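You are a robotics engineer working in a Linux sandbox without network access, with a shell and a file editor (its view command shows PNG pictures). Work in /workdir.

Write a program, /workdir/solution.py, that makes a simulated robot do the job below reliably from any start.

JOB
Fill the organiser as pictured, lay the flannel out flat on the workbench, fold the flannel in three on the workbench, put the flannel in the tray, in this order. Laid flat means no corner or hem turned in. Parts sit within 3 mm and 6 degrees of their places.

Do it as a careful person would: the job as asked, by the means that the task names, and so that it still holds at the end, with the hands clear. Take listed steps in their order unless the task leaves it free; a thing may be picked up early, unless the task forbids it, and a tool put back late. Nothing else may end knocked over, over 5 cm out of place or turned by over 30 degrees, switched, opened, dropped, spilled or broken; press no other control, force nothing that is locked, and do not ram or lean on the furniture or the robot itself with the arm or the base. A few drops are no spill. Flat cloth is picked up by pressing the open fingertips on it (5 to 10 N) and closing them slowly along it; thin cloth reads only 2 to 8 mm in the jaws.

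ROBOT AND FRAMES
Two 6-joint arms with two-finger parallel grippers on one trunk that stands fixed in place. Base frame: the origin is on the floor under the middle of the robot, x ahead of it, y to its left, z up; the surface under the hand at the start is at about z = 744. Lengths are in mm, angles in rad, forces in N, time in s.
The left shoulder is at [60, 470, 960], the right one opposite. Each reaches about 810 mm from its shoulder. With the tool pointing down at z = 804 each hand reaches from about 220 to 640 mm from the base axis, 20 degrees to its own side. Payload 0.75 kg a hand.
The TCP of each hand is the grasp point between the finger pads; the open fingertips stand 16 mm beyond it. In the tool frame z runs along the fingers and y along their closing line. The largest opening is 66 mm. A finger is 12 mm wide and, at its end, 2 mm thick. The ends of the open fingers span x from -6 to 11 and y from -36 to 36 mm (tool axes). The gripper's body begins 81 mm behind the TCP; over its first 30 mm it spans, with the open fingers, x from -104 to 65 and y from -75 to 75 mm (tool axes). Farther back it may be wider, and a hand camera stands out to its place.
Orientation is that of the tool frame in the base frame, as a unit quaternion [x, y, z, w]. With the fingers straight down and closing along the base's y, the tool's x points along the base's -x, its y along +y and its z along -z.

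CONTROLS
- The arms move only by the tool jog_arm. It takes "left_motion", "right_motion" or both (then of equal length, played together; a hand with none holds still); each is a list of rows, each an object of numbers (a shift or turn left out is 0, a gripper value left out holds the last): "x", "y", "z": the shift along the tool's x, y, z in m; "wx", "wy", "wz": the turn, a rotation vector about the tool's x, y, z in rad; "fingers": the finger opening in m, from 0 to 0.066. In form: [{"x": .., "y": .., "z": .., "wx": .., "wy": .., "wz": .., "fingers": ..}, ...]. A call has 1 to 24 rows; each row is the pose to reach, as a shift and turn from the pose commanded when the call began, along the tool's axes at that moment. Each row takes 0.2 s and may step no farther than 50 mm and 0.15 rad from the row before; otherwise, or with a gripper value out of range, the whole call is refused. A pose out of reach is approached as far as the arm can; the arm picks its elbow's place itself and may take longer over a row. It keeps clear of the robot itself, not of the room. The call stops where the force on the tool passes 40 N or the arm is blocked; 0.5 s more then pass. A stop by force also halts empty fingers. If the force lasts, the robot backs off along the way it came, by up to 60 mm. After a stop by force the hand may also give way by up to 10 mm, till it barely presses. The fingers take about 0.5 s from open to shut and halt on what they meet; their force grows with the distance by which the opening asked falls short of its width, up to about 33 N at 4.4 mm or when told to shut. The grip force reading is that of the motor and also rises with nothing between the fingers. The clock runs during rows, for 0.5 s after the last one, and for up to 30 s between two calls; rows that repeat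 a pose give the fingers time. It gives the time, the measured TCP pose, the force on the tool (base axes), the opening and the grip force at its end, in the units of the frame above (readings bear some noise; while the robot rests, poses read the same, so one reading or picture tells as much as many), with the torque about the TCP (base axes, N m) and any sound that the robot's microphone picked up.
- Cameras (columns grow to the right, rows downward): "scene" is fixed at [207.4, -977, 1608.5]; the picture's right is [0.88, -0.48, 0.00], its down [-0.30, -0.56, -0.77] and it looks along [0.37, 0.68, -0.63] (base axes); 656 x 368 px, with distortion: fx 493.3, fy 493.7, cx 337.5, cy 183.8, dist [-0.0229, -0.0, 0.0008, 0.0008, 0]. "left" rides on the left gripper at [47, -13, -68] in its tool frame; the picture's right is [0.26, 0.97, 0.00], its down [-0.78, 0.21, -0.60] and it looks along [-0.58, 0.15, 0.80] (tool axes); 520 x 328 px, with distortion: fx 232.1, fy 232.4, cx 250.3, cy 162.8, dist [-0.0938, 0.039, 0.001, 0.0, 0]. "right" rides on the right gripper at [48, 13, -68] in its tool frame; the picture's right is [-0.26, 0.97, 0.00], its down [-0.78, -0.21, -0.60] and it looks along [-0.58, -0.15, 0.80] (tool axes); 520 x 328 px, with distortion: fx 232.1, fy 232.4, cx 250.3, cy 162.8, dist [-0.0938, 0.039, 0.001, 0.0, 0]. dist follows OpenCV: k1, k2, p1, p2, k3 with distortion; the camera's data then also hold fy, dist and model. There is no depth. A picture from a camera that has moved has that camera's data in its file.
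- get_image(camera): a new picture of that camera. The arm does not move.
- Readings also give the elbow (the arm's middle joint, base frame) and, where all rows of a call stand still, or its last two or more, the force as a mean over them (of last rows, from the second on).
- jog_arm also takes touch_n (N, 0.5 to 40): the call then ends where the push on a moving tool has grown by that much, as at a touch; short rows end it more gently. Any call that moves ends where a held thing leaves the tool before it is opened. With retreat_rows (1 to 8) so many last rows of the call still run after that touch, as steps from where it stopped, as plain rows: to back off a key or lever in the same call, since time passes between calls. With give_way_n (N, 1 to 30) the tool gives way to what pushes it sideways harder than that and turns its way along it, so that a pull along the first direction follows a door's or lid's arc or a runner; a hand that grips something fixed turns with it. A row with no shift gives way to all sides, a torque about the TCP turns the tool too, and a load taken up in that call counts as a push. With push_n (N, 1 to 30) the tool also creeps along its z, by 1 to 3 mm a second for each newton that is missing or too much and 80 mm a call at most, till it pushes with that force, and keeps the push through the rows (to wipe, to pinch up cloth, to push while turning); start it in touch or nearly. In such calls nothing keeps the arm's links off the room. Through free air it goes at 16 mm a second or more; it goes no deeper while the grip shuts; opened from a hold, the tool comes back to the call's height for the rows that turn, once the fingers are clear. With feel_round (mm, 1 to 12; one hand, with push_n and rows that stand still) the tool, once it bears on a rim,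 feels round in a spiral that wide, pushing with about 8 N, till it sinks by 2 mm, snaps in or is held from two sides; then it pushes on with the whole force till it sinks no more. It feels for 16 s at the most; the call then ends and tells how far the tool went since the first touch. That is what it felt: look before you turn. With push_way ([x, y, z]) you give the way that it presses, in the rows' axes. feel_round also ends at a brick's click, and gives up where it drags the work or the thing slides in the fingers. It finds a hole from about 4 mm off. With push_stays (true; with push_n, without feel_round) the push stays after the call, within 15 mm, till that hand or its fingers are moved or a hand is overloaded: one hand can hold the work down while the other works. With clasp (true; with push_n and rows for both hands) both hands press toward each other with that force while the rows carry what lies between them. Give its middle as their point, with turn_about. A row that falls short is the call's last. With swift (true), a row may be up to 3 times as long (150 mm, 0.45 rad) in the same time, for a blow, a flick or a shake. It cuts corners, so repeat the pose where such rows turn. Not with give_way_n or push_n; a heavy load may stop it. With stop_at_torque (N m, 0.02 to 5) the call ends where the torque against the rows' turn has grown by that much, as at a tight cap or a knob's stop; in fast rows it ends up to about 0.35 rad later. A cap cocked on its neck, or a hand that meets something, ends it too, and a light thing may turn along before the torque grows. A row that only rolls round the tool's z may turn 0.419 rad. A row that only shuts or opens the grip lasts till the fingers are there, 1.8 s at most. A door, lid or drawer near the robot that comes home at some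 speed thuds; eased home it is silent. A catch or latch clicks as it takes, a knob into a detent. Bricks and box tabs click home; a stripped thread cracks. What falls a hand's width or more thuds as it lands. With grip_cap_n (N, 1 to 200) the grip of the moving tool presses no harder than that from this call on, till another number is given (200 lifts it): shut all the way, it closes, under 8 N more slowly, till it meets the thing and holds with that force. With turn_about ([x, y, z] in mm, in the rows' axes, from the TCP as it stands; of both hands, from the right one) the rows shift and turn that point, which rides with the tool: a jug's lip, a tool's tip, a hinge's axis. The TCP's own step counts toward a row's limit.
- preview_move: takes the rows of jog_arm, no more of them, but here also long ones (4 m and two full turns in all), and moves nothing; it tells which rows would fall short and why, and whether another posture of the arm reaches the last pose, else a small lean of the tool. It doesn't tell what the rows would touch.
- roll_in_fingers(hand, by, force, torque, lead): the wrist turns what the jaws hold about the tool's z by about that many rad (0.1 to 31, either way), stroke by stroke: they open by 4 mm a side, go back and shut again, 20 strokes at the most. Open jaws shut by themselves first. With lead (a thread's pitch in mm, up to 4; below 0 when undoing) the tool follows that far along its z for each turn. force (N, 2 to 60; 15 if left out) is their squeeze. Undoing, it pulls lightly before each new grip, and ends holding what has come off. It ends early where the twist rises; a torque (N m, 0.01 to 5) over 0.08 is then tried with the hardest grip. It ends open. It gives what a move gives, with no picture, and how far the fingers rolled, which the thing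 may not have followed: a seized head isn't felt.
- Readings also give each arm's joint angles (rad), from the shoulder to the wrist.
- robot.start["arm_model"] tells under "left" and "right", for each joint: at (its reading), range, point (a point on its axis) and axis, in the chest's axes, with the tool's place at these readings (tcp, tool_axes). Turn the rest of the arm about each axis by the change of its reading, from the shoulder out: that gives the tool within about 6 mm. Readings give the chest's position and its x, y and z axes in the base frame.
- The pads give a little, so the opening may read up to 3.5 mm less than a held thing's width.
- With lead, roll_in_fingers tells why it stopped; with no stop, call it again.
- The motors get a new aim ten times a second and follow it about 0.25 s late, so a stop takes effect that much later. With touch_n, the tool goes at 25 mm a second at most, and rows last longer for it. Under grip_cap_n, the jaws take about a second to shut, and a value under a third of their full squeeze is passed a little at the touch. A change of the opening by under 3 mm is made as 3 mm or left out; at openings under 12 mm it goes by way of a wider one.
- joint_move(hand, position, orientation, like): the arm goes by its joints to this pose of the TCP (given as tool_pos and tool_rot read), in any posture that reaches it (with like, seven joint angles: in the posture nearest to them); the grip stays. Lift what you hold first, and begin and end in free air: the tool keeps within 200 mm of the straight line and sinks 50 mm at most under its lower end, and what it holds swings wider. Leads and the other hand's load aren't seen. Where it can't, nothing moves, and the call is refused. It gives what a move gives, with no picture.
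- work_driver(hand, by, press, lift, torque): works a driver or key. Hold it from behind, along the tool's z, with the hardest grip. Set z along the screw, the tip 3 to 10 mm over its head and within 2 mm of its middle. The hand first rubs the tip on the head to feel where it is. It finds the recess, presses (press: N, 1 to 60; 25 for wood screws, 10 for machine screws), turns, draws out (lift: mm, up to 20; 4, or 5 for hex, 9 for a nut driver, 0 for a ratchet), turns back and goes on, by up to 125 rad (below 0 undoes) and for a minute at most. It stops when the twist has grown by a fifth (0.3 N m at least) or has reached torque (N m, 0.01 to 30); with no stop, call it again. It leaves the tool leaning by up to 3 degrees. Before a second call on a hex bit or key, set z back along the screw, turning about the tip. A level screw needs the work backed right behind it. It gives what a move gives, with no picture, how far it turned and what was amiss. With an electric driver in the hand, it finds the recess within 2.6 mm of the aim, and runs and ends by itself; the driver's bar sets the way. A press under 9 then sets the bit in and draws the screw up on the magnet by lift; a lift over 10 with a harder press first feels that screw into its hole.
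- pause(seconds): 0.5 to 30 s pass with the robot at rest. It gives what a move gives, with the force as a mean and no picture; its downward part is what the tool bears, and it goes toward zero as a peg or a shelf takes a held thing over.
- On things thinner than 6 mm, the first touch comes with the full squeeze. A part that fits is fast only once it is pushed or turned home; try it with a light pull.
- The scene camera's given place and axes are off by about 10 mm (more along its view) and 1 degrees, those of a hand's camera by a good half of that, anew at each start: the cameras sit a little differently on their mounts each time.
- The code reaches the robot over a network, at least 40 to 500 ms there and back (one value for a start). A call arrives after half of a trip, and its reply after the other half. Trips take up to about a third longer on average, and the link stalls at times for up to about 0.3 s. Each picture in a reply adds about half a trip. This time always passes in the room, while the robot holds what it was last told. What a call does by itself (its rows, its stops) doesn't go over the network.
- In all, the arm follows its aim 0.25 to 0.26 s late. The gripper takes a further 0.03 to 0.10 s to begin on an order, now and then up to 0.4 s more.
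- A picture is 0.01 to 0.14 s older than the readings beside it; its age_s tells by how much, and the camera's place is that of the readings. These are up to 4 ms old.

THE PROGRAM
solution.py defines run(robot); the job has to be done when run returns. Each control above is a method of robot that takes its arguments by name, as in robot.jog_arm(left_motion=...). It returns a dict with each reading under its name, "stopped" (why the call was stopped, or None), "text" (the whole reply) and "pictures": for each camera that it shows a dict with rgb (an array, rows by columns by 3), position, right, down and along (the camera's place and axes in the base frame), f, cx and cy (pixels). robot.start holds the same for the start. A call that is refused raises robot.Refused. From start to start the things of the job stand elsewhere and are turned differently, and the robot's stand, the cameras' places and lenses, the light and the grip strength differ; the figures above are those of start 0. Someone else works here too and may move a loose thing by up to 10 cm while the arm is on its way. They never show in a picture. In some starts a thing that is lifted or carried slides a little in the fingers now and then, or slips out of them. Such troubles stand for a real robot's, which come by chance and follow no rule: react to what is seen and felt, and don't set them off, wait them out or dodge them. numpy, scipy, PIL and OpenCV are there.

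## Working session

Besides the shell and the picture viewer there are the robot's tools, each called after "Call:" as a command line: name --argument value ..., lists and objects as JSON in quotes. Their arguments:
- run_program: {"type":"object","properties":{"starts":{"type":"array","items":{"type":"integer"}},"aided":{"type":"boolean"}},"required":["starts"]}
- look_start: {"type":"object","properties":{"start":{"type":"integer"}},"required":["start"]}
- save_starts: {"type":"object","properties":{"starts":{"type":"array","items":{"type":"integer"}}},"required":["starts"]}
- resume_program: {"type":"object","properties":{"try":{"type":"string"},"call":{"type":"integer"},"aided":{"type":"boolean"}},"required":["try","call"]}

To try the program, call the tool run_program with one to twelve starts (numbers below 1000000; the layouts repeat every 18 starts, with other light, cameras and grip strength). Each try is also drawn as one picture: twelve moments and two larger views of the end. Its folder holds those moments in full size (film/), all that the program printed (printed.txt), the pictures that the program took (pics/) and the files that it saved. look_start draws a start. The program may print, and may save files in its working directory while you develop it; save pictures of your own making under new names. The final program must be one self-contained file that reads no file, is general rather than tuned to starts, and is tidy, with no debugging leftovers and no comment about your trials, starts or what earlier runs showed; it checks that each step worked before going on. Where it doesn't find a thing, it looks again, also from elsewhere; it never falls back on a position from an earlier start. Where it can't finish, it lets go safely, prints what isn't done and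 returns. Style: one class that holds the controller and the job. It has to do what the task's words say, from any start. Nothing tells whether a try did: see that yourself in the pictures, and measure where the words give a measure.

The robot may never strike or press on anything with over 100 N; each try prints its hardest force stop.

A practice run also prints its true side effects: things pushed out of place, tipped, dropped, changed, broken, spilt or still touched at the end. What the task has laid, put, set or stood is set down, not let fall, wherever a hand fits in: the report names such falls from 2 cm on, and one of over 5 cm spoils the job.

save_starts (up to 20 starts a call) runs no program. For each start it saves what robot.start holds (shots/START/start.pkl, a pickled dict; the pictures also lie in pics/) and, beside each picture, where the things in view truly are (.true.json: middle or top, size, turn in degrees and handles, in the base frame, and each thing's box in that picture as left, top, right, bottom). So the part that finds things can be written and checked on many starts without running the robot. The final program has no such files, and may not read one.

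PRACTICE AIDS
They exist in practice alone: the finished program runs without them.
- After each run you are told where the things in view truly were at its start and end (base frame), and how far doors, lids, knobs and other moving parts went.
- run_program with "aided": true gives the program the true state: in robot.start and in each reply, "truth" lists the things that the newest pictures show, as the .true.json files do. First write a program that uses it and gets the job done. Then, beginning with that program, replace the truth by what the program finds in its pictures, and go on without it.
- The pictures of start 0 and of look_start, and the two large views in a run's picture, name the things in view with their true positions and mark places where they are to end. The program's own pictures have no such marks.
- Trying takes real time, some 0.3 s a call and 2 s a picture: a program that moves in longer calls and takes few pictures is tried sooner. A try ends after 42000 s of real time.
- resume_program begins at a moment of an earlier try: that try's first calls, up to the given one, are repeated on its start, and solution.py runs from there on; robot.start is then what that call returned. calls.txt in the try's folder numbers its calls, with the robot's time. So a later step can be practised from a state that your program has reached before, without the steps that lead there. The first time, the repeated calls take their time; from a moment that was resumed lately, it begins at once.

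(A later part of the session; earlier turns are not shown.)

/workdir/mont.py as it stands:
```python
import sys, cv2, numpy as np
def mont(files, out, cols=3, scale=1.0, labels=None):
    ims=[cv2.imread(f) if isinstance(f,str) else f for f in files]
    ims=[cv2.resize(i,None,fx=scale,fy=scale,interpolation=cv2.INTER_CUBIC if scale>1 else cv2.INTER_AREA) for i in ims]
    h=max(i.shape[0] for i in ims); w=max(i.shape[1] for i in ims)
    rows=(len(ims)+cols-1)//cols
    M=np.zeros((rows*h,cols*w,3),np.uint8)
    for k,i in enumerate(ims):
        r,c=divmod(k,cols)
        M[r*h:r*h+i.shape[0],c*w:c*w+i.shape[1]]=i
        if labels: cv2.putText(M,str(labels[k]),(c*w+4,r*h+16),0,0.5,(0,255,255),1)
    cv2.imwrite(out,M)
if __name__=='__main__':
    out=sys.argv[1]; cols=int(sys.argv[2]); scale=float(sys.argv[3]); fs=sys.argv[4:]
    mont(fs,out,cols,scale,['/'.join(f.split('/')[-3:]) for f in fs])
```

Call:
run_program --starts '[20000,21009,22018,23027,24036,25045,26054,27063,28072]' --aided false

```text
start 20000: the program ran to its end; ended at 980 s after 540 calls; force stops 0; side effects: none; picture: runs/075_start20000/film.png
truly, at the start (base frame, mm): cleanser bottle middle [374.0, 284.0, 795.0], turned -83.0 degrees; rose toner flask middle [338.0, 528.0, 760.0], turned 39.0 degrees; serum dropper bottle middle [285.0, 444.0, 790.0], turned -179.0 degrees; clay mask pot middle [256.0, 341.0, 774.0], turned -175.0 degrees; mask mixing cup middle [294.0, 271.0, 772.0], turned -83.0 degrees; eye balm pot middle [229.0, 430.0, 772.0], turned 50.0 degrees; flannel middle [473.0, 73.0, 760.0], its own corners [[503.0, -17.0, 746.0], [489.0, 53.0, 745.0], [496.0, 259.0, 754.0], [621.0, 51.0, 747.0]], 41% lying open; workbench top [630.0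, 43.0, 743.0], turned -83.0 degrees; cloth tray top [486.0, -319.0, 747.0], turned -64.0 degrees; facial kit board middle [399.0, 362.0, 747.0], turned -83.0 degrees; facial organiser middle [493.0, 374.0, 764.0], turned -83.0 degrees; facial leaflet middle [768.0, 316.0, 875.0], turned -82.0 degrees; tray middle [486.0, -319.0, 753.0], turned -64.0 degrees
truly, at the end (base frame, mm): rose toner flask middle [524.0, 377.0, 803.0], turned 98.0 degrees; serum dropper bottle middle [532.0, 312.0, 800.0], turned -83.0 degrees; mask mixing cup middle [465.0, 369.0, 782.0], turned 157.0 degrees; eye balm pot middle [473.0, 304.0, 782.0], turned -80.0 degrees; flannel middle [479.0, -321.0, 757.0], its own corners [[388.0, -414.0, 757.0], [610.0, -318.0, 756.0], [557.0, -212.0, 766.0], [351.0, -311.0, 765.0]], 34% lying open; workbench top [630.0, 43.0, 743.0], turned -83.0 degrees; cloth tray top [486.0, -319.0, 747.0], turned -64.0 degrees; facial kit board middle [399.0, 362.0, 747.0], turned -83.0 degrees; facial organiser middle [494.0, 374.0, 764.0], turned -83.0 degrees; tray middle [486.0, -319.0, 753.0], turned -64.0 degrees
The job is done.

start 21009: the program ran to its end; ended at 726 s after 409 calls; force stops 0; side effects: none; picture: runs/075_start21009/film.png
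truly, at the start (base frame, mm): cleanser bottle middle [295.0, 541.0, 754.0], turned -2.0 degrees; rose toner flask middle [401.0, 407.0, 785.0], turned 92.0 degrees; serum dropper bottle middle [405.0, 356.0, 782.0], turned -91.0 degrees; clay mask pot middle [302.0, 387.0, 766.0], turned 64.0 degrees; mask mixing cup middle [323.0, 280.0, 765.0], turned -91.0 degrees; eye balm pot middle [419.0, 475.0, 764.0], turned 80.0 degrees; flannel middle [471.0, 59.0, 753.0], its own corners [[488.0, -35.0, 738.0], [484.0, 37.0, 738.0], [521.0, 240.0, 746.0], [614.0, 16.0, 740.0]], 41% lying open; workbench top [622.0, 6.0, 736.0], turned -91.0 degrees; cloth tray top [449.0, -324.0, 739.0], turned -108.0 degrees; facial kit board middle [440.0, 355.0, 739.0], turned -91.0 degrees; facial organiser middle [535.0, 353.0, 756.0], turned -91.0 degrees; tray middle [449.0, -324.0, 745.0], turned -108.0 degrees; facial leaflet middle [779.0, 235.0, 868.0], turned -97.0 degrees
truly, at the end (base frame, mm): cleanser bottle middle [567.0, 418.0, 797.0], turned -91.0 degrees; rose toner flask middle [565.0, 353.0, 795.0], turned 90.0 degrees; serum dropper bottle middle [564.0, 287.0, 792.0], turned -92.0 degrees; clay mask pot middle [507.0, 419.0, 776.0], turned -92.0 degrees; mask mixing cup middle [506.0, 354.0, 775.0], turned 87.0 degrees; eye balm pot middle [504.0, 287.0, 774.0], turned -93.0 degrees; flannel middle [442.0, -317.0, 749.0], its own corners [[315.0, -316.0, 762.0], [528.0, -410.0, 750.0], [565.0, -276.0, 754.0], [336.0, -223.0, 749.0]], 37% lying open; workbench top [622.0, 6.0, 736.0], turned -91.0 degrees; cloth tray top [449.0, -324.0, 739.0], turned -108.0 degrees; facial kit board middle [440.0, 355.0, 739.0], turned -91.0 degrees; tray middle [449.0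, -324.0, 745.0], turned -108.0 degrees; facial organiser middle [535.0, 353.0, 756.0], turned -91.0 degrees
The job is done.

start 22018: the program ran to its end; ended at 713 s after 388 calls; force stops 0; side effects: none; picture: runs/075_start22018/film.png
truly, at the start (base frame, mm): cleanser bottle middle [408.0, 318.0, 787.0], turned -91.0 degrees; rose toner flask middle [411.0, 468.0, 785.0], turned -91.0 degrees; serum dropper bottle middle [289.0, 482.0, 782.0], turned -61.0 degrees; clay mask pot middle [345.0, 393.0, 766.0], turned 2.0 degrees; mask mixing cup middle [297.0, 298.0, 764.0], turned -156.0 degrees; eye balm pot middle [338.0, 501.0, 764.0], turned -177.0 degrees; flannel middle [476.0, 96.0, 752.0], its own corners [[493.0, 3.0, 738.0], [489.0, 74.0, 738.0], [525.0, 277.0, 746.0], [619.0, 53.0, 739.0]], 41% lying open; workbench top [626.0, 43.0, 735.0], turned -91.0 degrees; cloth tray top [432.0, -193.0, 739.0], turned -103.0 degrees; tray middle [432.0, -193.0, 745.0], turned -103.0 degrees; facial kit board middle [444.0, 393.0, 739.0], turned -91.0 degrees; facial organiser middle [539.0, 390.0, 756.0], turned -91.0 degrees
truly, at the end (base frame, mm): cleanser bottle middle [572.0, 456.0, 797.0], turned -91.0 degrees; rose toner flask middle [570.0, 390.0, 795.0], turned -91.0 degrees; serum dropper bottle middle [569.0, 324.0, 792.0], turned -91.0 degrees; clay mask pot middle [511.0, 457.0, 776.0], turned -93.0 degrees; mask mixing cup middle [510.0, 391.0, 774.0], turned 26.0 degrees; eye balm pot middle [508.0, 325.0, 774.0], turned -90.0 degrees; flannel middle [433.0, -184.0, 748.0], its own corners [[571.0, -160.0, 747.0], [329.0, -122.0, 750.0], [293.0, -226.0, 763.0], [531.0, -264.0, 751.0]], 37% lying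 open; workbench top [626.0, 43.0, 735.0], turned -91.0 degrees; cloth tray top [450.0, -189.0, 739.0], turned -102.0 degrees; facial kit board middle [444.0, 393.0, 739.0], turned -91.0 degrees; facial organiser middle [540.0, 390.0, 756.0], turned -91.0 degrees; tray middle [450.0, -189.0, 745.0], turned -102.0 degrees
The job is done.

start 23027: the program ran to its end; ended at 767 s after 413 calls; force stops 0; side effects: none; picture: runs/075_start23027/film.png
truly, at the start (base frame, mm): cleanser bottle middle [415.0, 384.0, 785.0], turned -91.0 degrees; rose toner flask middle [419.0, 534.0, 783.0], turned -91.0 degrees; serum dropper bottle middle [417.0, 459.0, 780.0], turned -91.0 degrees; clay mask pot middle [350.0, 478.0, 764.0], turned -38.0 degrees; mask mixing cup middle [299.0, 354.0, 762.0], turned -63.0 degrees; eye balm pot middle [305.0, 581.0, 762.0], turned -21.0 degrees; flannel middle [484.0, 162.0, 750.0], its own corners [[501.0, 68.0, 736.0], [497.0, 140.0, 736.0], [533.0, 343.0, 744.0], [627.0, 119.0, 737.0]], 41% lying open; workbench top [634.0, 109.0, 733.0], turned -91.0 degrees; cloth tray top [427.0, -93.0, 737.0], turned -84.0 degrees; tray middle [427.0, -93.0, 743.0], turned -84.0 degrees; facial kit board middle [452.0, 458.0, 737.0], turned -91.0 degrees; facial organiser middle [547.0, 456.0, 754.0], turned -91.0 degrees; facial leaflet middle [763.0, 416.0, 866.0], turned -86.0 degrees
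truly, at the end (base frame, mm): cleanser bottle middle [578.0, 521.0, 795.0], turned -90.0 degrees; rose toner flask middle [577.0, 455.0, 793.0], turned -89.0 degrees; serum dropper bottle middle [575.0, 389.0, 790.0], turned -89.0 degrees; clay mask pot middle [519.0, 522.0, 774.0], turned -92.0 degrees; mask mixing cup middle [518.0, 456.0, 772.0], turned 143.0 degrees; eye balm pot middle [516.0, 391.0, 772.0], turned -94.0 degrees; flannel middle [431.0, -97.0, 746.0], its own corners [[547.0, -36.0, 746.0], [310.0, -69.0, 749.0], [324.0, -173.0, 759.0], [561.0, -130.0, 759.0]], 37% lying open; workbench top [634.0, 109.0, 733.0], turned -91.0 degrees; cloth tray top [426.0, -95.0, 737.0], turned -84.0 degrees; facial kit board middle [452.0, 458.0, 737.0], turned -91.0 degrees; facial organiser middle [547.0, 456.0, 754.0], turned -91.0 degrees
The job is done.

start 24036: the program ran to its end; ended at 769 s after 411 calls; force stops 0; side effects: none; picture: runs/075_start24036/film.png
truly, at the start (base frame, mm): cleanser bottle middle [375.0, 282.0, 790.0], turned -83.0 degrees; rose toner flask middle [355.0, 454.0, 788.0], turned -119.0 degrees; serum dropper bottle middle [334.0, 392.0, 785.0], turned 1.0 degrees; clay mask pot middle [266.0, 373.0, 769.0], turned -51.0 degrees; mask mixing cup middle [307.0, 215.0, 764.0], turned -172.0 degrees; eye balm pot middle [288.0, 444.0, 767.0], turned 99.0 degrees; flannel middle [474.0, 71.0, 755.0], its own corners [[504.0, -19.0, 741.0], [490.0, 51.0, 741.0], [497.0, 257.0, 749.0], [622.0, 49.0, 742.0]], 41% lying open; workbench top [631.0, 40.0, 738.0], turned -83.0 degrees; cloth tray top [472.0, -188.0, 742.0], turned -106.0 degrees; facial kit board middle [401.0, 360.0, 742.0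], turned -83.0 degrees; facial organiser middle [495.0, 372.0, 759.0], turned -83.0 degrees; tray middle [472.0, -188.0, 748.0], turned -106.0 degrees; facial leaflet middle [769.0, 365.0, 870.0], turned -64.0 degrees
truly, at the end (base frame, mm): cleanser bottle middle [518.0, 441.0, 800.0], turned -82.0 degrees; rose toner flask middle [525.0, 375.0, 798.0], turned -82.0 degrees; serum dropper bottle middle [533.0, 309.0, 795.0], turned -84.0 degrees; clay mask pot middle [458.0, 434.0, 779.0], turned -82.0 degrees; mask mixing cup middle [466.0, 368.0, 777.0], turned -4.0 degrees; eye balm pot middle [474.0, 302.0, 777.0], turned -82.0 degrees; flannel middle [460.0, -178.0, 751.0], its own corners [[326.0, -202.0, 753.0], [565.0, -249.0, 756.0], [584.0, -119.0, 752.0], [350.0, -92.0, 760.0]], 38% lying open; workbench top [631.0, 40.0, 738.0], turned -83.0 degrees; cloth tray top [472.0, -188.0, 742.0], turned -106.0 degrees; facial kit board middle [401.0, 360.0, 742.0], turned -83.0 degrees; facial organiser middle [495.0, 372.0, 759.0], turned -83.0 degrees; tray middle [472.0, -188.0, 748.0], turned -106.0 degrees
The job is done.

start 25045: the program ran to its end; ended at 770 s after 402 calls; force stops 0; side effects: none; picture: runs/075_start25045/film.png
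truly, at the start (base frame, mm): cleanser bottle middle [398.0, 315.0, 793.0], turned -89.0 degrees; rose toner flask middle [396.0, 465.0, 791.0], turned -89.0 degrees; serum dropper bottle middle [289.0, 447.0, 788.0], turned 126.0 degrees; clay mask pot middle [317.0, 389.0, 772.0], turned -89.0 degrees; mask mixing cup middle [286.0, 311.0, 771.0], turned -119.0 degrees; eye balm pot middle [321.0, 500.0, 770.0], turned 107.0 degrees; flannel middle [475.0, 96.0, 759.0], its own corners [[495.0, 3.0, 744.0], [488.0, 74.0, 744.0], [517.0, 278.0, 752.0], [619.0, 58.0, 745.0]], 41% lying open; workbench top [627.0, 48.0, 741.0], turned -89.0 degrees; cloth tray top [450.0, -217.0, 745.0], turned -94.0 degrees; tray middle [450.0, -217.0, 751.0], turned -94.0 degrees; facial kit board middle [432.0, 391.0, 745.0], turned -89.0 degrees; facial organiser middle [527.0, 392.0, 762.0], turned -89.0 degrees
truly, at the end (base frame, mm): cleanser bottle middle [557.0, 459.0, 803.0], turned -89.0 degrees; rose toner flask middle [558.0, 392.0, 801.0], turned -89.0 degrees; serum dropper bottle middle [559.0, 327.0, 798.0], turned -89.0 degrees; clay mask pot middle [498.0, 458.0, 782.0], turned -86.0 degrees; mask mixing cup middle [498.0, 391.0, 781.0], turned 40.0 degrees; eye balm pot middle [499.0, 326.0, 780.0], turned -90.0 degrees; flannel middle [449.0, -236.0, 755.0], its own corners [[561.0, -173.0, 756.0], [331.0, -196.0, 754.0], [333.0, -309.0, 770.0], [573.0, -289.0, 752.0]], 36% lying open; workbench top [627.0, 48.0, 741.0], turned -89.0 degrees; cloth tray top [450.0, -217.0, 745.0], turned -94.0 degrees; facial kit board middle [432.0, 391.0, 745.0], turned -89.0 degrees; facial organiser middle [528.0, 392.0, 762.0], turned -89.0 degrees; tray middle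 [450.0, -217.0, 751.0], turned -94.0 degrees
The job is done.

start 26054: the program ran to its end; ended at 812 s after 452 calls; force stops 0; side effects: none; picture: runs/075_start26054/film.png
truly, at the start (base frame, mm): cleanser bottle middle [470.0, 286.0, 794.0], turned -91.0 degrees; rose toner flask middle [450.0, 542.0, 759.0], turned -70.0 degrees; serum dropper bottle middle [471.0, 361.0, 789.0], turned -91.0 degrees; clay mask pot middle [387.0, 404.0, 773.0], turned -174.0 degrees; mask mixing cup middle [392.0, 248.0, 771.0], turned -46.0 degrees; eye balm pot middle [362.0, 468.0, 771.0], turned -178.0 degrees; flannel middle [541.0, 64.0, 759.0], its own corners [[558.0, -29.0, 745.0], [553.0, 42.0, 745.0], [588.0, 245.0, 753.0], [684.0, 22.0, 746.0]], 41% lying open; workbench top [691.0, 13.0, 742.0], turned -91.0 degrees; cloth tray top [489.0, -199.0, 746.0], turned -96.0 degrees; tray middle [489.0, -199.0, 752.0], turned -96.0 degrees; facial kit board middle [506.0, 360.0, 746.0], turned -91.0 degrees; facial organiser middle [601.0, 359.0, 763.0], turned -91.0 degrees
truly, at the end (base frame, mm): cleanser bottle middle [632.0, 424.0, 804.0], turned -90.0 degrees; rose toner flask middle [632.0, 358.0, 802.0], turned 89.0 degrees; serum dropper bottle middle [631.0, 292.0, 799.0], turned -94.0 degrees; clay mask pot middle [572.0, 424.0, 783.0], turned -90.0 degrees; mask mixing cup middle [571.0, 359.0, 781.0], turned 110.0 degrees; eye balm pot middle [571.0, 293.0, 781.0], turned -90.0 degrees; flannel middle [486.0, -204.0, 755.0], its own corners [[604.0, -162.0, 755.0], [366.0, -143.0, 756.0], [365.0, -261.0, 759.0], [607.0, -276.0, 766.0]], 36% lying open; workbench top [691.0, 13.0, 742.0], turned -91.0 degrees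; cloth tray top [489.0, -199.0, 746.0], turned -96.0 degrees; facial kit board middle [506.0, 360.0, 746.0], turned -91.0 degrees; facial organiser middle [601.0, 359.0, 763.0], turned -91.0 degrees; tray middle [489.0, -199.0, 752.0], turned -96.0 degrees
The job is done.

start 27063: the program ran to its end; ended at 686 s after 357 calls; force stops 0; side effects: none; picture: runs/075_start27063/film.png
truly, at the start (base frame, mm): cleanser bottle middle [362.0, 304.0, 789.0], turned -89.0 degrees; rose toner flask middle [364.0, 474.0, 787.0], turned -153.0 degrees; serum dropper bottle middle [361.0, 379.0, 784.0], turned -89.0 degrees; clay mask pot middle [281.0, 378.0, 768.0], turned -89.0 degrees; mask mixing cup middle [288.0, 249.0, 765.0], turned 72.0 degrees; eye balm pot middle [286.0, 475.0, 766.0], turned 5.0 degrees; flannel middle [438.0, 84.0, 755.0], its own corners [[459.0, -9.0, 740.0], [452.0, 62.0, 740.0], [481.0, 266.0, 748.0], [583.0, 46.0, 741.0]], 41% lying open; workbench top [590.0, 37.0, 737.0], turned -89.0 degrees; cloth tray top [457.0, -292.0, 741.0], turned -82.0 degrees; tray middle [457.0, -292.0, 747.0], turned -82.0 degrees; facial kit board middle [396.0, 379.0, 741.0], turned -89.0 degrees; facial organiser middle [491.0, 380.0, 758.0], turned -89.0 degrees
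truly, at the end (base frame, mm): cleanser bottle middle [521.0, 447.0, 799.0], turned -89.0 degrees; rose toner flask middle [522.0, 380.0, 797.0], turned 91.0 degrees; serum dropper bottle middle [523.0, 315.0, 794.0], turned -87.0 degrees; clay mask pot middle [461.0, 446.0, 778.0], turned -88.0 degrees; mask mixing cup middle [462.0, 379.0, 777.0], turned -126.0 degrees; eye balm pot middle [463.0, 314.0, 776.0], turned -88.0 degrees; flannel middle [454.0, -289.0, 751.0], its own corners [[338.0, -341.0, 749.0], [576.0, -333.0, 750.0], [562.0, -206.0, 749.0], [335.0, -234.0, 748.0]], 36% lying open; workbench top [590.0, 37.0, 737.0], turned -89.0 degrees; cloth tray top [457.0, -292.0, 741.0], turned -82.0 degrees; facial kit board middle [396.0, 379.0, 741.0], turned -89.0 degrees; facial organiser middle [491.0, 380.0, 758.0], turned -89.0 degrees; tray middle [457.0, -292.0, 747.0], turned -82.0 degrees
The job is done.

start 28072: the program ran to its end; ended at 889 s after 461 calls; force stops 0; side effects: none; picture: runs/075_start28072/film.png
truly, at the start (base frame, mm): cleanser bottle middle [355.0, 294.0, 787.0], turned -88.0 degrees; rose toner flask middle [332.0, 478.0, 785.0], turned -63.0 degrees; serum dropper bottle middle [352.0, 369.0, 782.0], turned -88.0 degrees; clay mask pot middle [272.0, 366.0, 766.0], turned -88.0 degrees; mask mixing cup middle [276.0, 266.0, 764.0], turned -30.0 degrees; eye balm pot middle [258.0, 480.0, 764.0], turned 13.0 degrees; flannel middle [438.0, 76.0, 752.0], its own corners [[460.0, -16.0, 738.0], [452.0, 55.0, 738.0], [475.0, 260.0, 746.0], [583.0, 42.0, 739.0]], 41% lying open; workbench top [591.0, 33.0, 735.0], turned -88.0 degrees; cloth tray top [465.0, -198.0, 739.0], turned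 -85.0 degrees; facial kit board middle [387.0, 370.0, 739.0], turned -88.0 degrees; tray middle [465.0, -198.0, 745.0], turned -85.0 degrees; facial organiser middle [482.0, 374.0, 756.0], turned -88.0 degrees
truly, at the end (base frame, mm): cleanser bottle middle [510.0, 441.0, 797.0], turned -86.0 degrees; rose toner flask middle [513.0, 375.0, 795.0], turned 94.0 degrees; serum dropper bottle middle [515.0, 310.0, 792.0], turned -88.0 degrees; clay mask pot middle [450.0, 438.0, 776.0], turned -86.0 degrees; mask mixing cup middle [453.0, 372.0, 774.0], turned 145.0 degrees; eye balm pot middle [456.0, 307.0, 774.0], turned -86.0 degrees; flannel middle [462.0, -197.0, 749.0], its own corners [[565.0, -139.0, 760.0], [328.0, -170.0, 755.0], [359.0, -277.0, 767.0], [595.0, -245.0, 753.0]], 37% lying open; workbench top [591.0, 33.0, 735.0], turned -88.0 degrees; cloth tray top [464.0, -199.0, 739.0], turned -86.0 degrees; facial kit board middle [387.0, 370.0, 739.0], turned -88.0 degrees; facial organiser middle [482.0, 374.0, 756.0], turned -88.0 degrees; tray middle [464.0, -199.0, 745.0], turned -86.0 degrees
The job is done.
```

```bash
cd /workdir; grep -v -E 's (jog_arm|get_image|preview_move|joint_move)$' runs/075*/calls.txt | head; python3 ck.py 075
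```

```text
runs/075_start20000 two-hand pinches 3
runs/075_start21009 two-hand pinches 3
runs/075_start22018 two-hand pinches 3
runs/075_start23027 two-hand pinches 3
runs/075_start24036 two-hand pinches 3
runs/075_start25045 two-hand pinches 3
runs/075_start26054 two-hand pinches 3
runs/075_start27063 two-hand pinches 3
runs/075_start28072 two-hand pinches 5
```

View /workdir/tmp/fl.png

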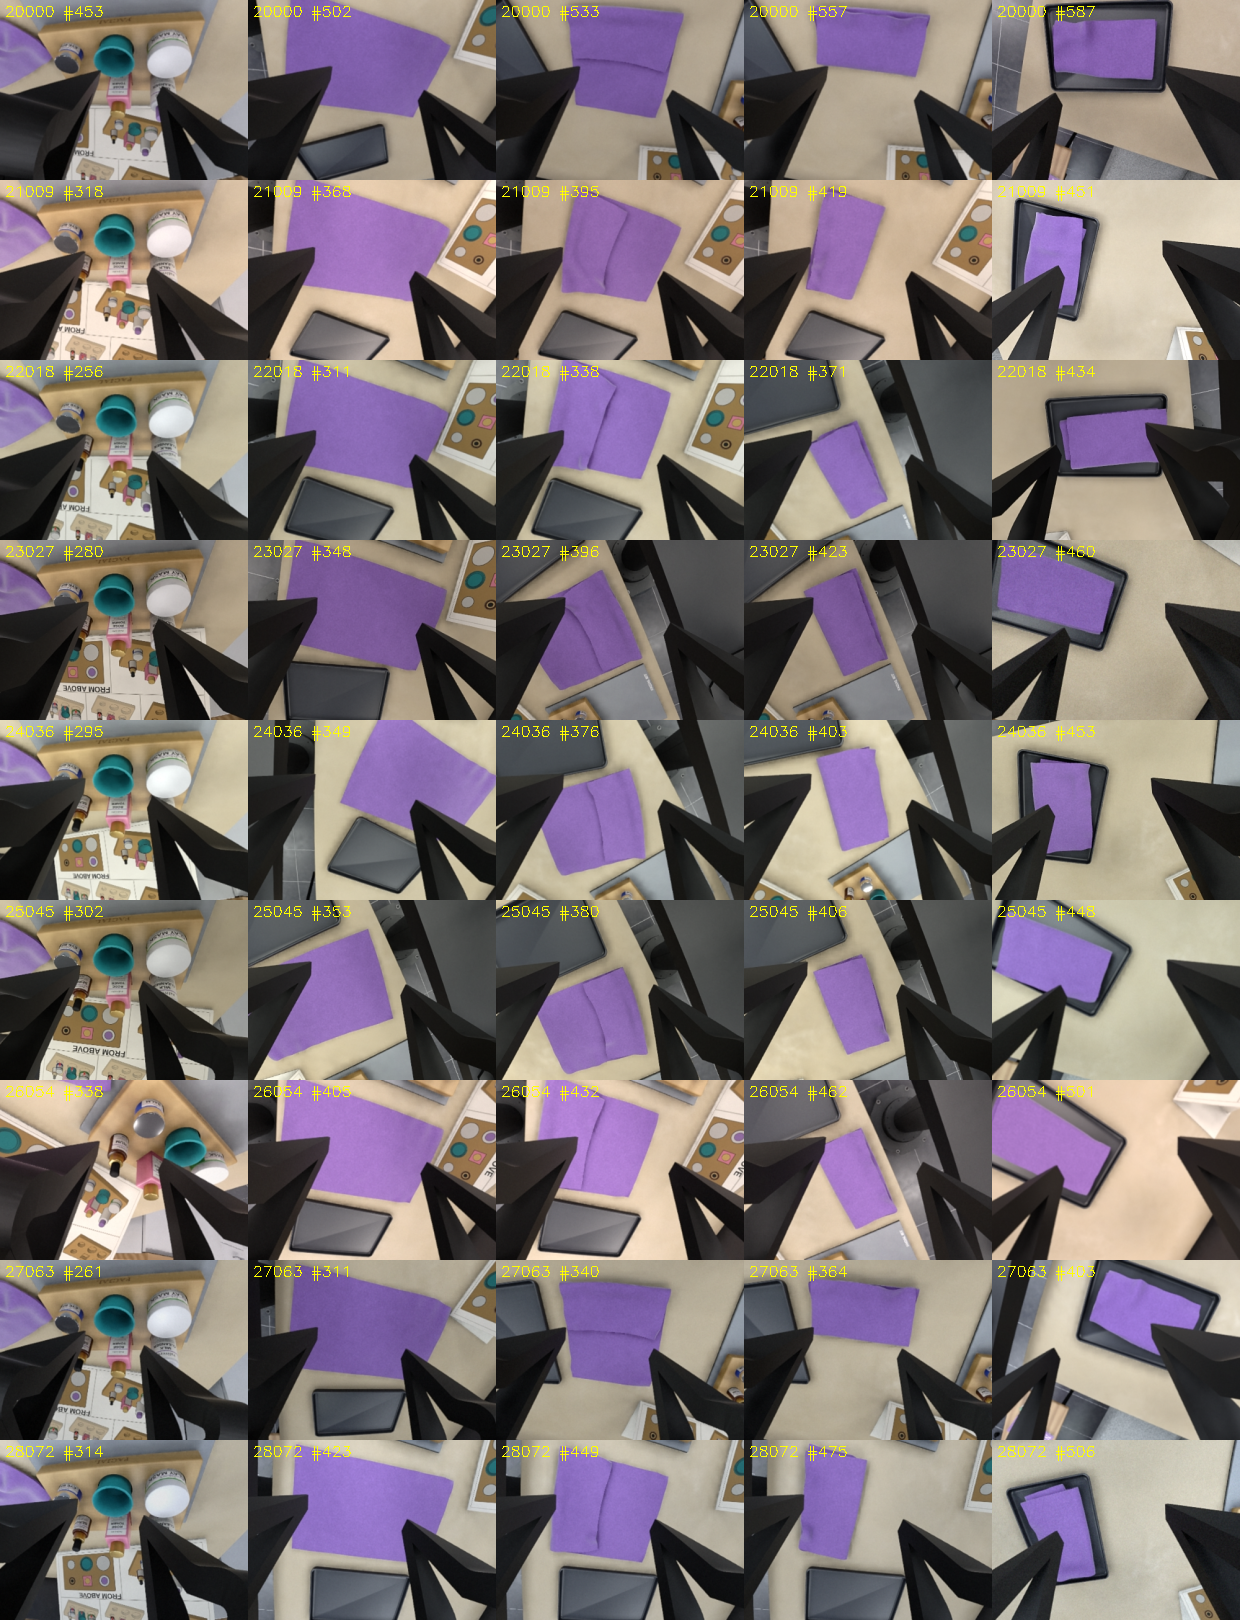

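```bash
cd /workdir && cat src/85_tray.py; python3 - <<'E'
import glob,cv2,json
from mont import mont
ims=[];lab=[]
for d,k in (('runs/075_start22018',12),):
    fs=sorted(glob.glob(d+'/pics/*t.png'))[-k:]
    for f in fs: ims.append(cv2.imread(f)); lab.append(f.split('/')[-1][:5])
mont(ims,'tmp/fl.png',4,0.62,lab)
print([f.split('/')[-1][:5] for f in sorted(glob.glob('runs/054_start294/pics/*t.png'))[-16:]])
E
```

```text
    # ------------------------------------------------------------------ the flannel into the tray

    # How far from its end the inner fingertip pins the folded flannel.
    SCOOP = 46.0
    # The heights at which the fingertips just brush the folded flannel, and of the tray's floor.
    BRUSHING, TRAY_FLOOR = 21.0, 4.0

    def scooping(self, end, flip, opening):
        """The tool pose that has one fingertip on the folded flannel and the other on the bench beyond its end."""
        roll = np.degrees(np.arcsin(3 * self.THICKNESS / max(opening, 28)))
        pinned = self.dangling(end, flip, -self.SCOOP, 3 * self.THICKNESS, roll)
        return pinned @ self.frame((0, -flip * max(opening, 8) / 2, 0))

    def dangling(self, frame, flip, ahead, height, roll=0.0):
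        """The tool pose that holds an end of the folded flannel square across a frame's x axis."""
        return frame @ self.frame((ahead, 0, height), self.downward(90 * flip, 0, roll * flip)) @ self.frame(-self.TIP)

    def dangle_along(self, hand, frame, flip, stops):
        """Such poses for a list of stops, each rolled as the reach needs; None if one is out of reach."""
        poses, extras = [], sorted(range(-48, 49, 4), key=abs)
        for ahead, height, roll in stops:
            options = (self.dangling(frame, flip, ahead, height, roll + extra) for extra in extras)
            usable = (pose for pose in options if self.reaches(hand, pose) and self.at_ease(hand, pose))
            poses.append(next(usable, None))
        return None if any(pose is None for pose in poses) else poses

    def into_tray(self, hand, flip, heading):
        """Poses that trail the hanging flannel out along the tray, the way that is nearest to a heading; or None."""
        x, y, yaw = self.places["tray"]
        frame = self.on_bench(x, y, heading + self.wrap(yaw - heading, 180))
        return self.dangle_along(hand, frame, flip, [(-175, 255, 0), (-30, 168, 0), (99, 16, 15)])

    def plan_stowing(self, shift):
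        """The hand, end and way into the tray that need the least turn and lean, were the flannel shifted; or None."""
        far, near = (self.end_corners(self.cloth, way) for way in (1, -1))
        gape, ignore = (self.SCOOP + 7, ["bench", "tray"]) if self.at_tray(self.cloth) else (self.SCOOP + 12, ["bench"])
        plans = []
        for hand, (corner, side), flip, heading in itertools.product(self.HANDS, self.SIDE.items(), (1, -1), (0, 180)):
            x, y, _ = (far[corner] + near[corner]) / 2 + shift
            end = self.on_bench(x, y, self.bearing(side * self.cloth.pose[:, 1]))
            grip = self.scooping(end, flip, gape)
            if self.reaches(hand, grip) and self.clearance(grip, gape, ignore) > 0:
                lift = self.dangle_along(hand, end, flip, [(-36, 60, 15), (-40, 160, 0), (-50, 255, 0)])
                lay = self.into_tray(hand, flip, heading)
                if lift and lay:
                    turn = self.joints(hand, lay[0])[5] - self.joints(hand, lift[-1])[5]
                    bunched = max(self.FOLDED - 10 - norm(far[corner] - near[corner]), 0)
                    plans.append((abs(turn) / 10 + sum(pose[2, 2] for pose in lift + lay) + bunched / 10,
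                                  hand, end, flip, gape, heading, lift))
        return min(plans, key=lambda plan: plan[0])[1:] if plans else None

    def at_tray(self, cloth):
        return norm((self.landmark("tray") - cloth.pose)[:2, 3]) < 100

    def in_tray(self, cloth):
        """Whether the flannel's outline lies within the tray's rim."""
        excess = np.abs(self.apply(inv(self.landmark("tray")), cloth.outline))[:, :2] - self.LANDMARKS["tray"][:2]
        self.say('in tray', excess.max(0))
        return excess.max() < 0

    def is_smooth(self, cloth):
        """Whether no hem or ridge shows on the folded flannel, away from its edges."""
        self.say('ridges', round(100 * np.mean(self.roughness(cloth, cloth.points[cloth.depths > cloth.depths.max() / 2]) > 8)))
        return np.mean(self.roughness(cloth, cloth.points[cloth.depths > cloth.depths.max() / 2]) > 8) < 0.05

    def carry_over(self, hand, end, flip, gape, heading, lift):
        """Push up an end of the folded flannel against the fingertip that pins it, lift it and lay it in the tray."""
        self.say('stow', hand, self.place_of(end), flip, heading)
        lay = self.into_tray(hand, flip, heading)
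        if (self.pinch(lambda opening: {hand: self.scooping(end, flip, opening)}, gape, 8, 5.5)
                and self.lead_cloth([{hand: pose} for pose in lift + lay[:1]])):
            view = self.look(hand)
            if self.tray_is_gone([view]):
                self.relocate([view], "tray")
            self.lead_cloth([{hand: pose} for pose in self.into_tray(hand, flip, heading) or lay], turning_back=0)
            self.flap = (lay[-1] @ inv(lift[0]))[:3, :3] @ self.flap
        self.release(hand, opening=self.LOOSE)

    def bring_to_tray(self):
        """Carry the folded flannel to the tray, or first slide it to where a hand can take one of its ends."""
        plan, pose = self.plan_stowing(np.zeros(3)), self.cloth.pose
        if plan:
            self.carry_over(*plan)
        else:
            self.pull_to(pose, self.FOLDED, self.least_shift(self.cloth.outline, self.plan_stowing) @ pose)

    def brush_flap(self):
        """Brush across the folded flannel toward the hem of its top flap, which shuts a flap that has turned back."""
        pose = self.raised(self.cloth.pose, self.BRUSHING + self.TRAY_FLOOR * self.at_tray(self.cloth))
        way = pose[:3, 0] * np.sign(pose[:3, 0] @ self.flap)
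        rotation = self.downward(self.wrap(self.bearing(way) - 45, 180) + 45)
        poses = [self.leaning("right", pose[:3, 3] + way * along, rotation) for along in np.linspace(-54, 54, 4)]
        poses = [self.raised(pose, abs(pose[2, 1]) * self.WIDE / 2) for pose in poses]
        if all(self.has_room("right", pose) for pose in poses):
            self.move("right", self.raised(poses[0], 120), self.raised(poses[0], 40), opening=self.WIDE)
            self.move("right", *poses, self.raised(poses[-1], 60), speed=60, free=False)
            self.st('brushed')

    def see_folded(self):
        """Look at the folded flannel in or beside the tray."""
        cloth = self.see_cloth((self.landmark("tray") + self.cloth.pose)[:3, 3] / 2, "right")
        self.relocate(cloth.views, "tray")
        if self.at_tray(cloth):
            self.cloth = self.map_cloth(cloth.views, self.LANDMARKS["tray"][3])
        return self.cloth

    def stow(self):
        """Put the folded flannel in the tray, again if it lands untidily. Tells whether it lies there, still folded."""
        cloth, self.flap = self.cloth, -self.cloth.pose[:3, 0]
        for attempt in itertools.count():
            if not self.is_smooth(cloth) and (self.in_tray(cloth) or not self.at_tray(cloth)):
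                self.brush_flap()
                cloth = self.see_folded()
            neat = self.is_oblong(cloth, self.FOLDED, 27, 24) and self.is_smooth(cloth)
            if neat and self.in_tray(cloth):
                return True
            if attempt == 6 or not (neat or self.at_tray(cloth)):
                return False
            self.find_again("right", "tray")
            self.bring_to_tray()
            cloth = self.see_folded()
['381_l', '382_r', '400_l', '402_l', '404_l', '408_r', '410_r', '412_r', '421_r', '431_r', '433_r', '435_r', '437_r', '439_r', '441_r', '443_r']
```

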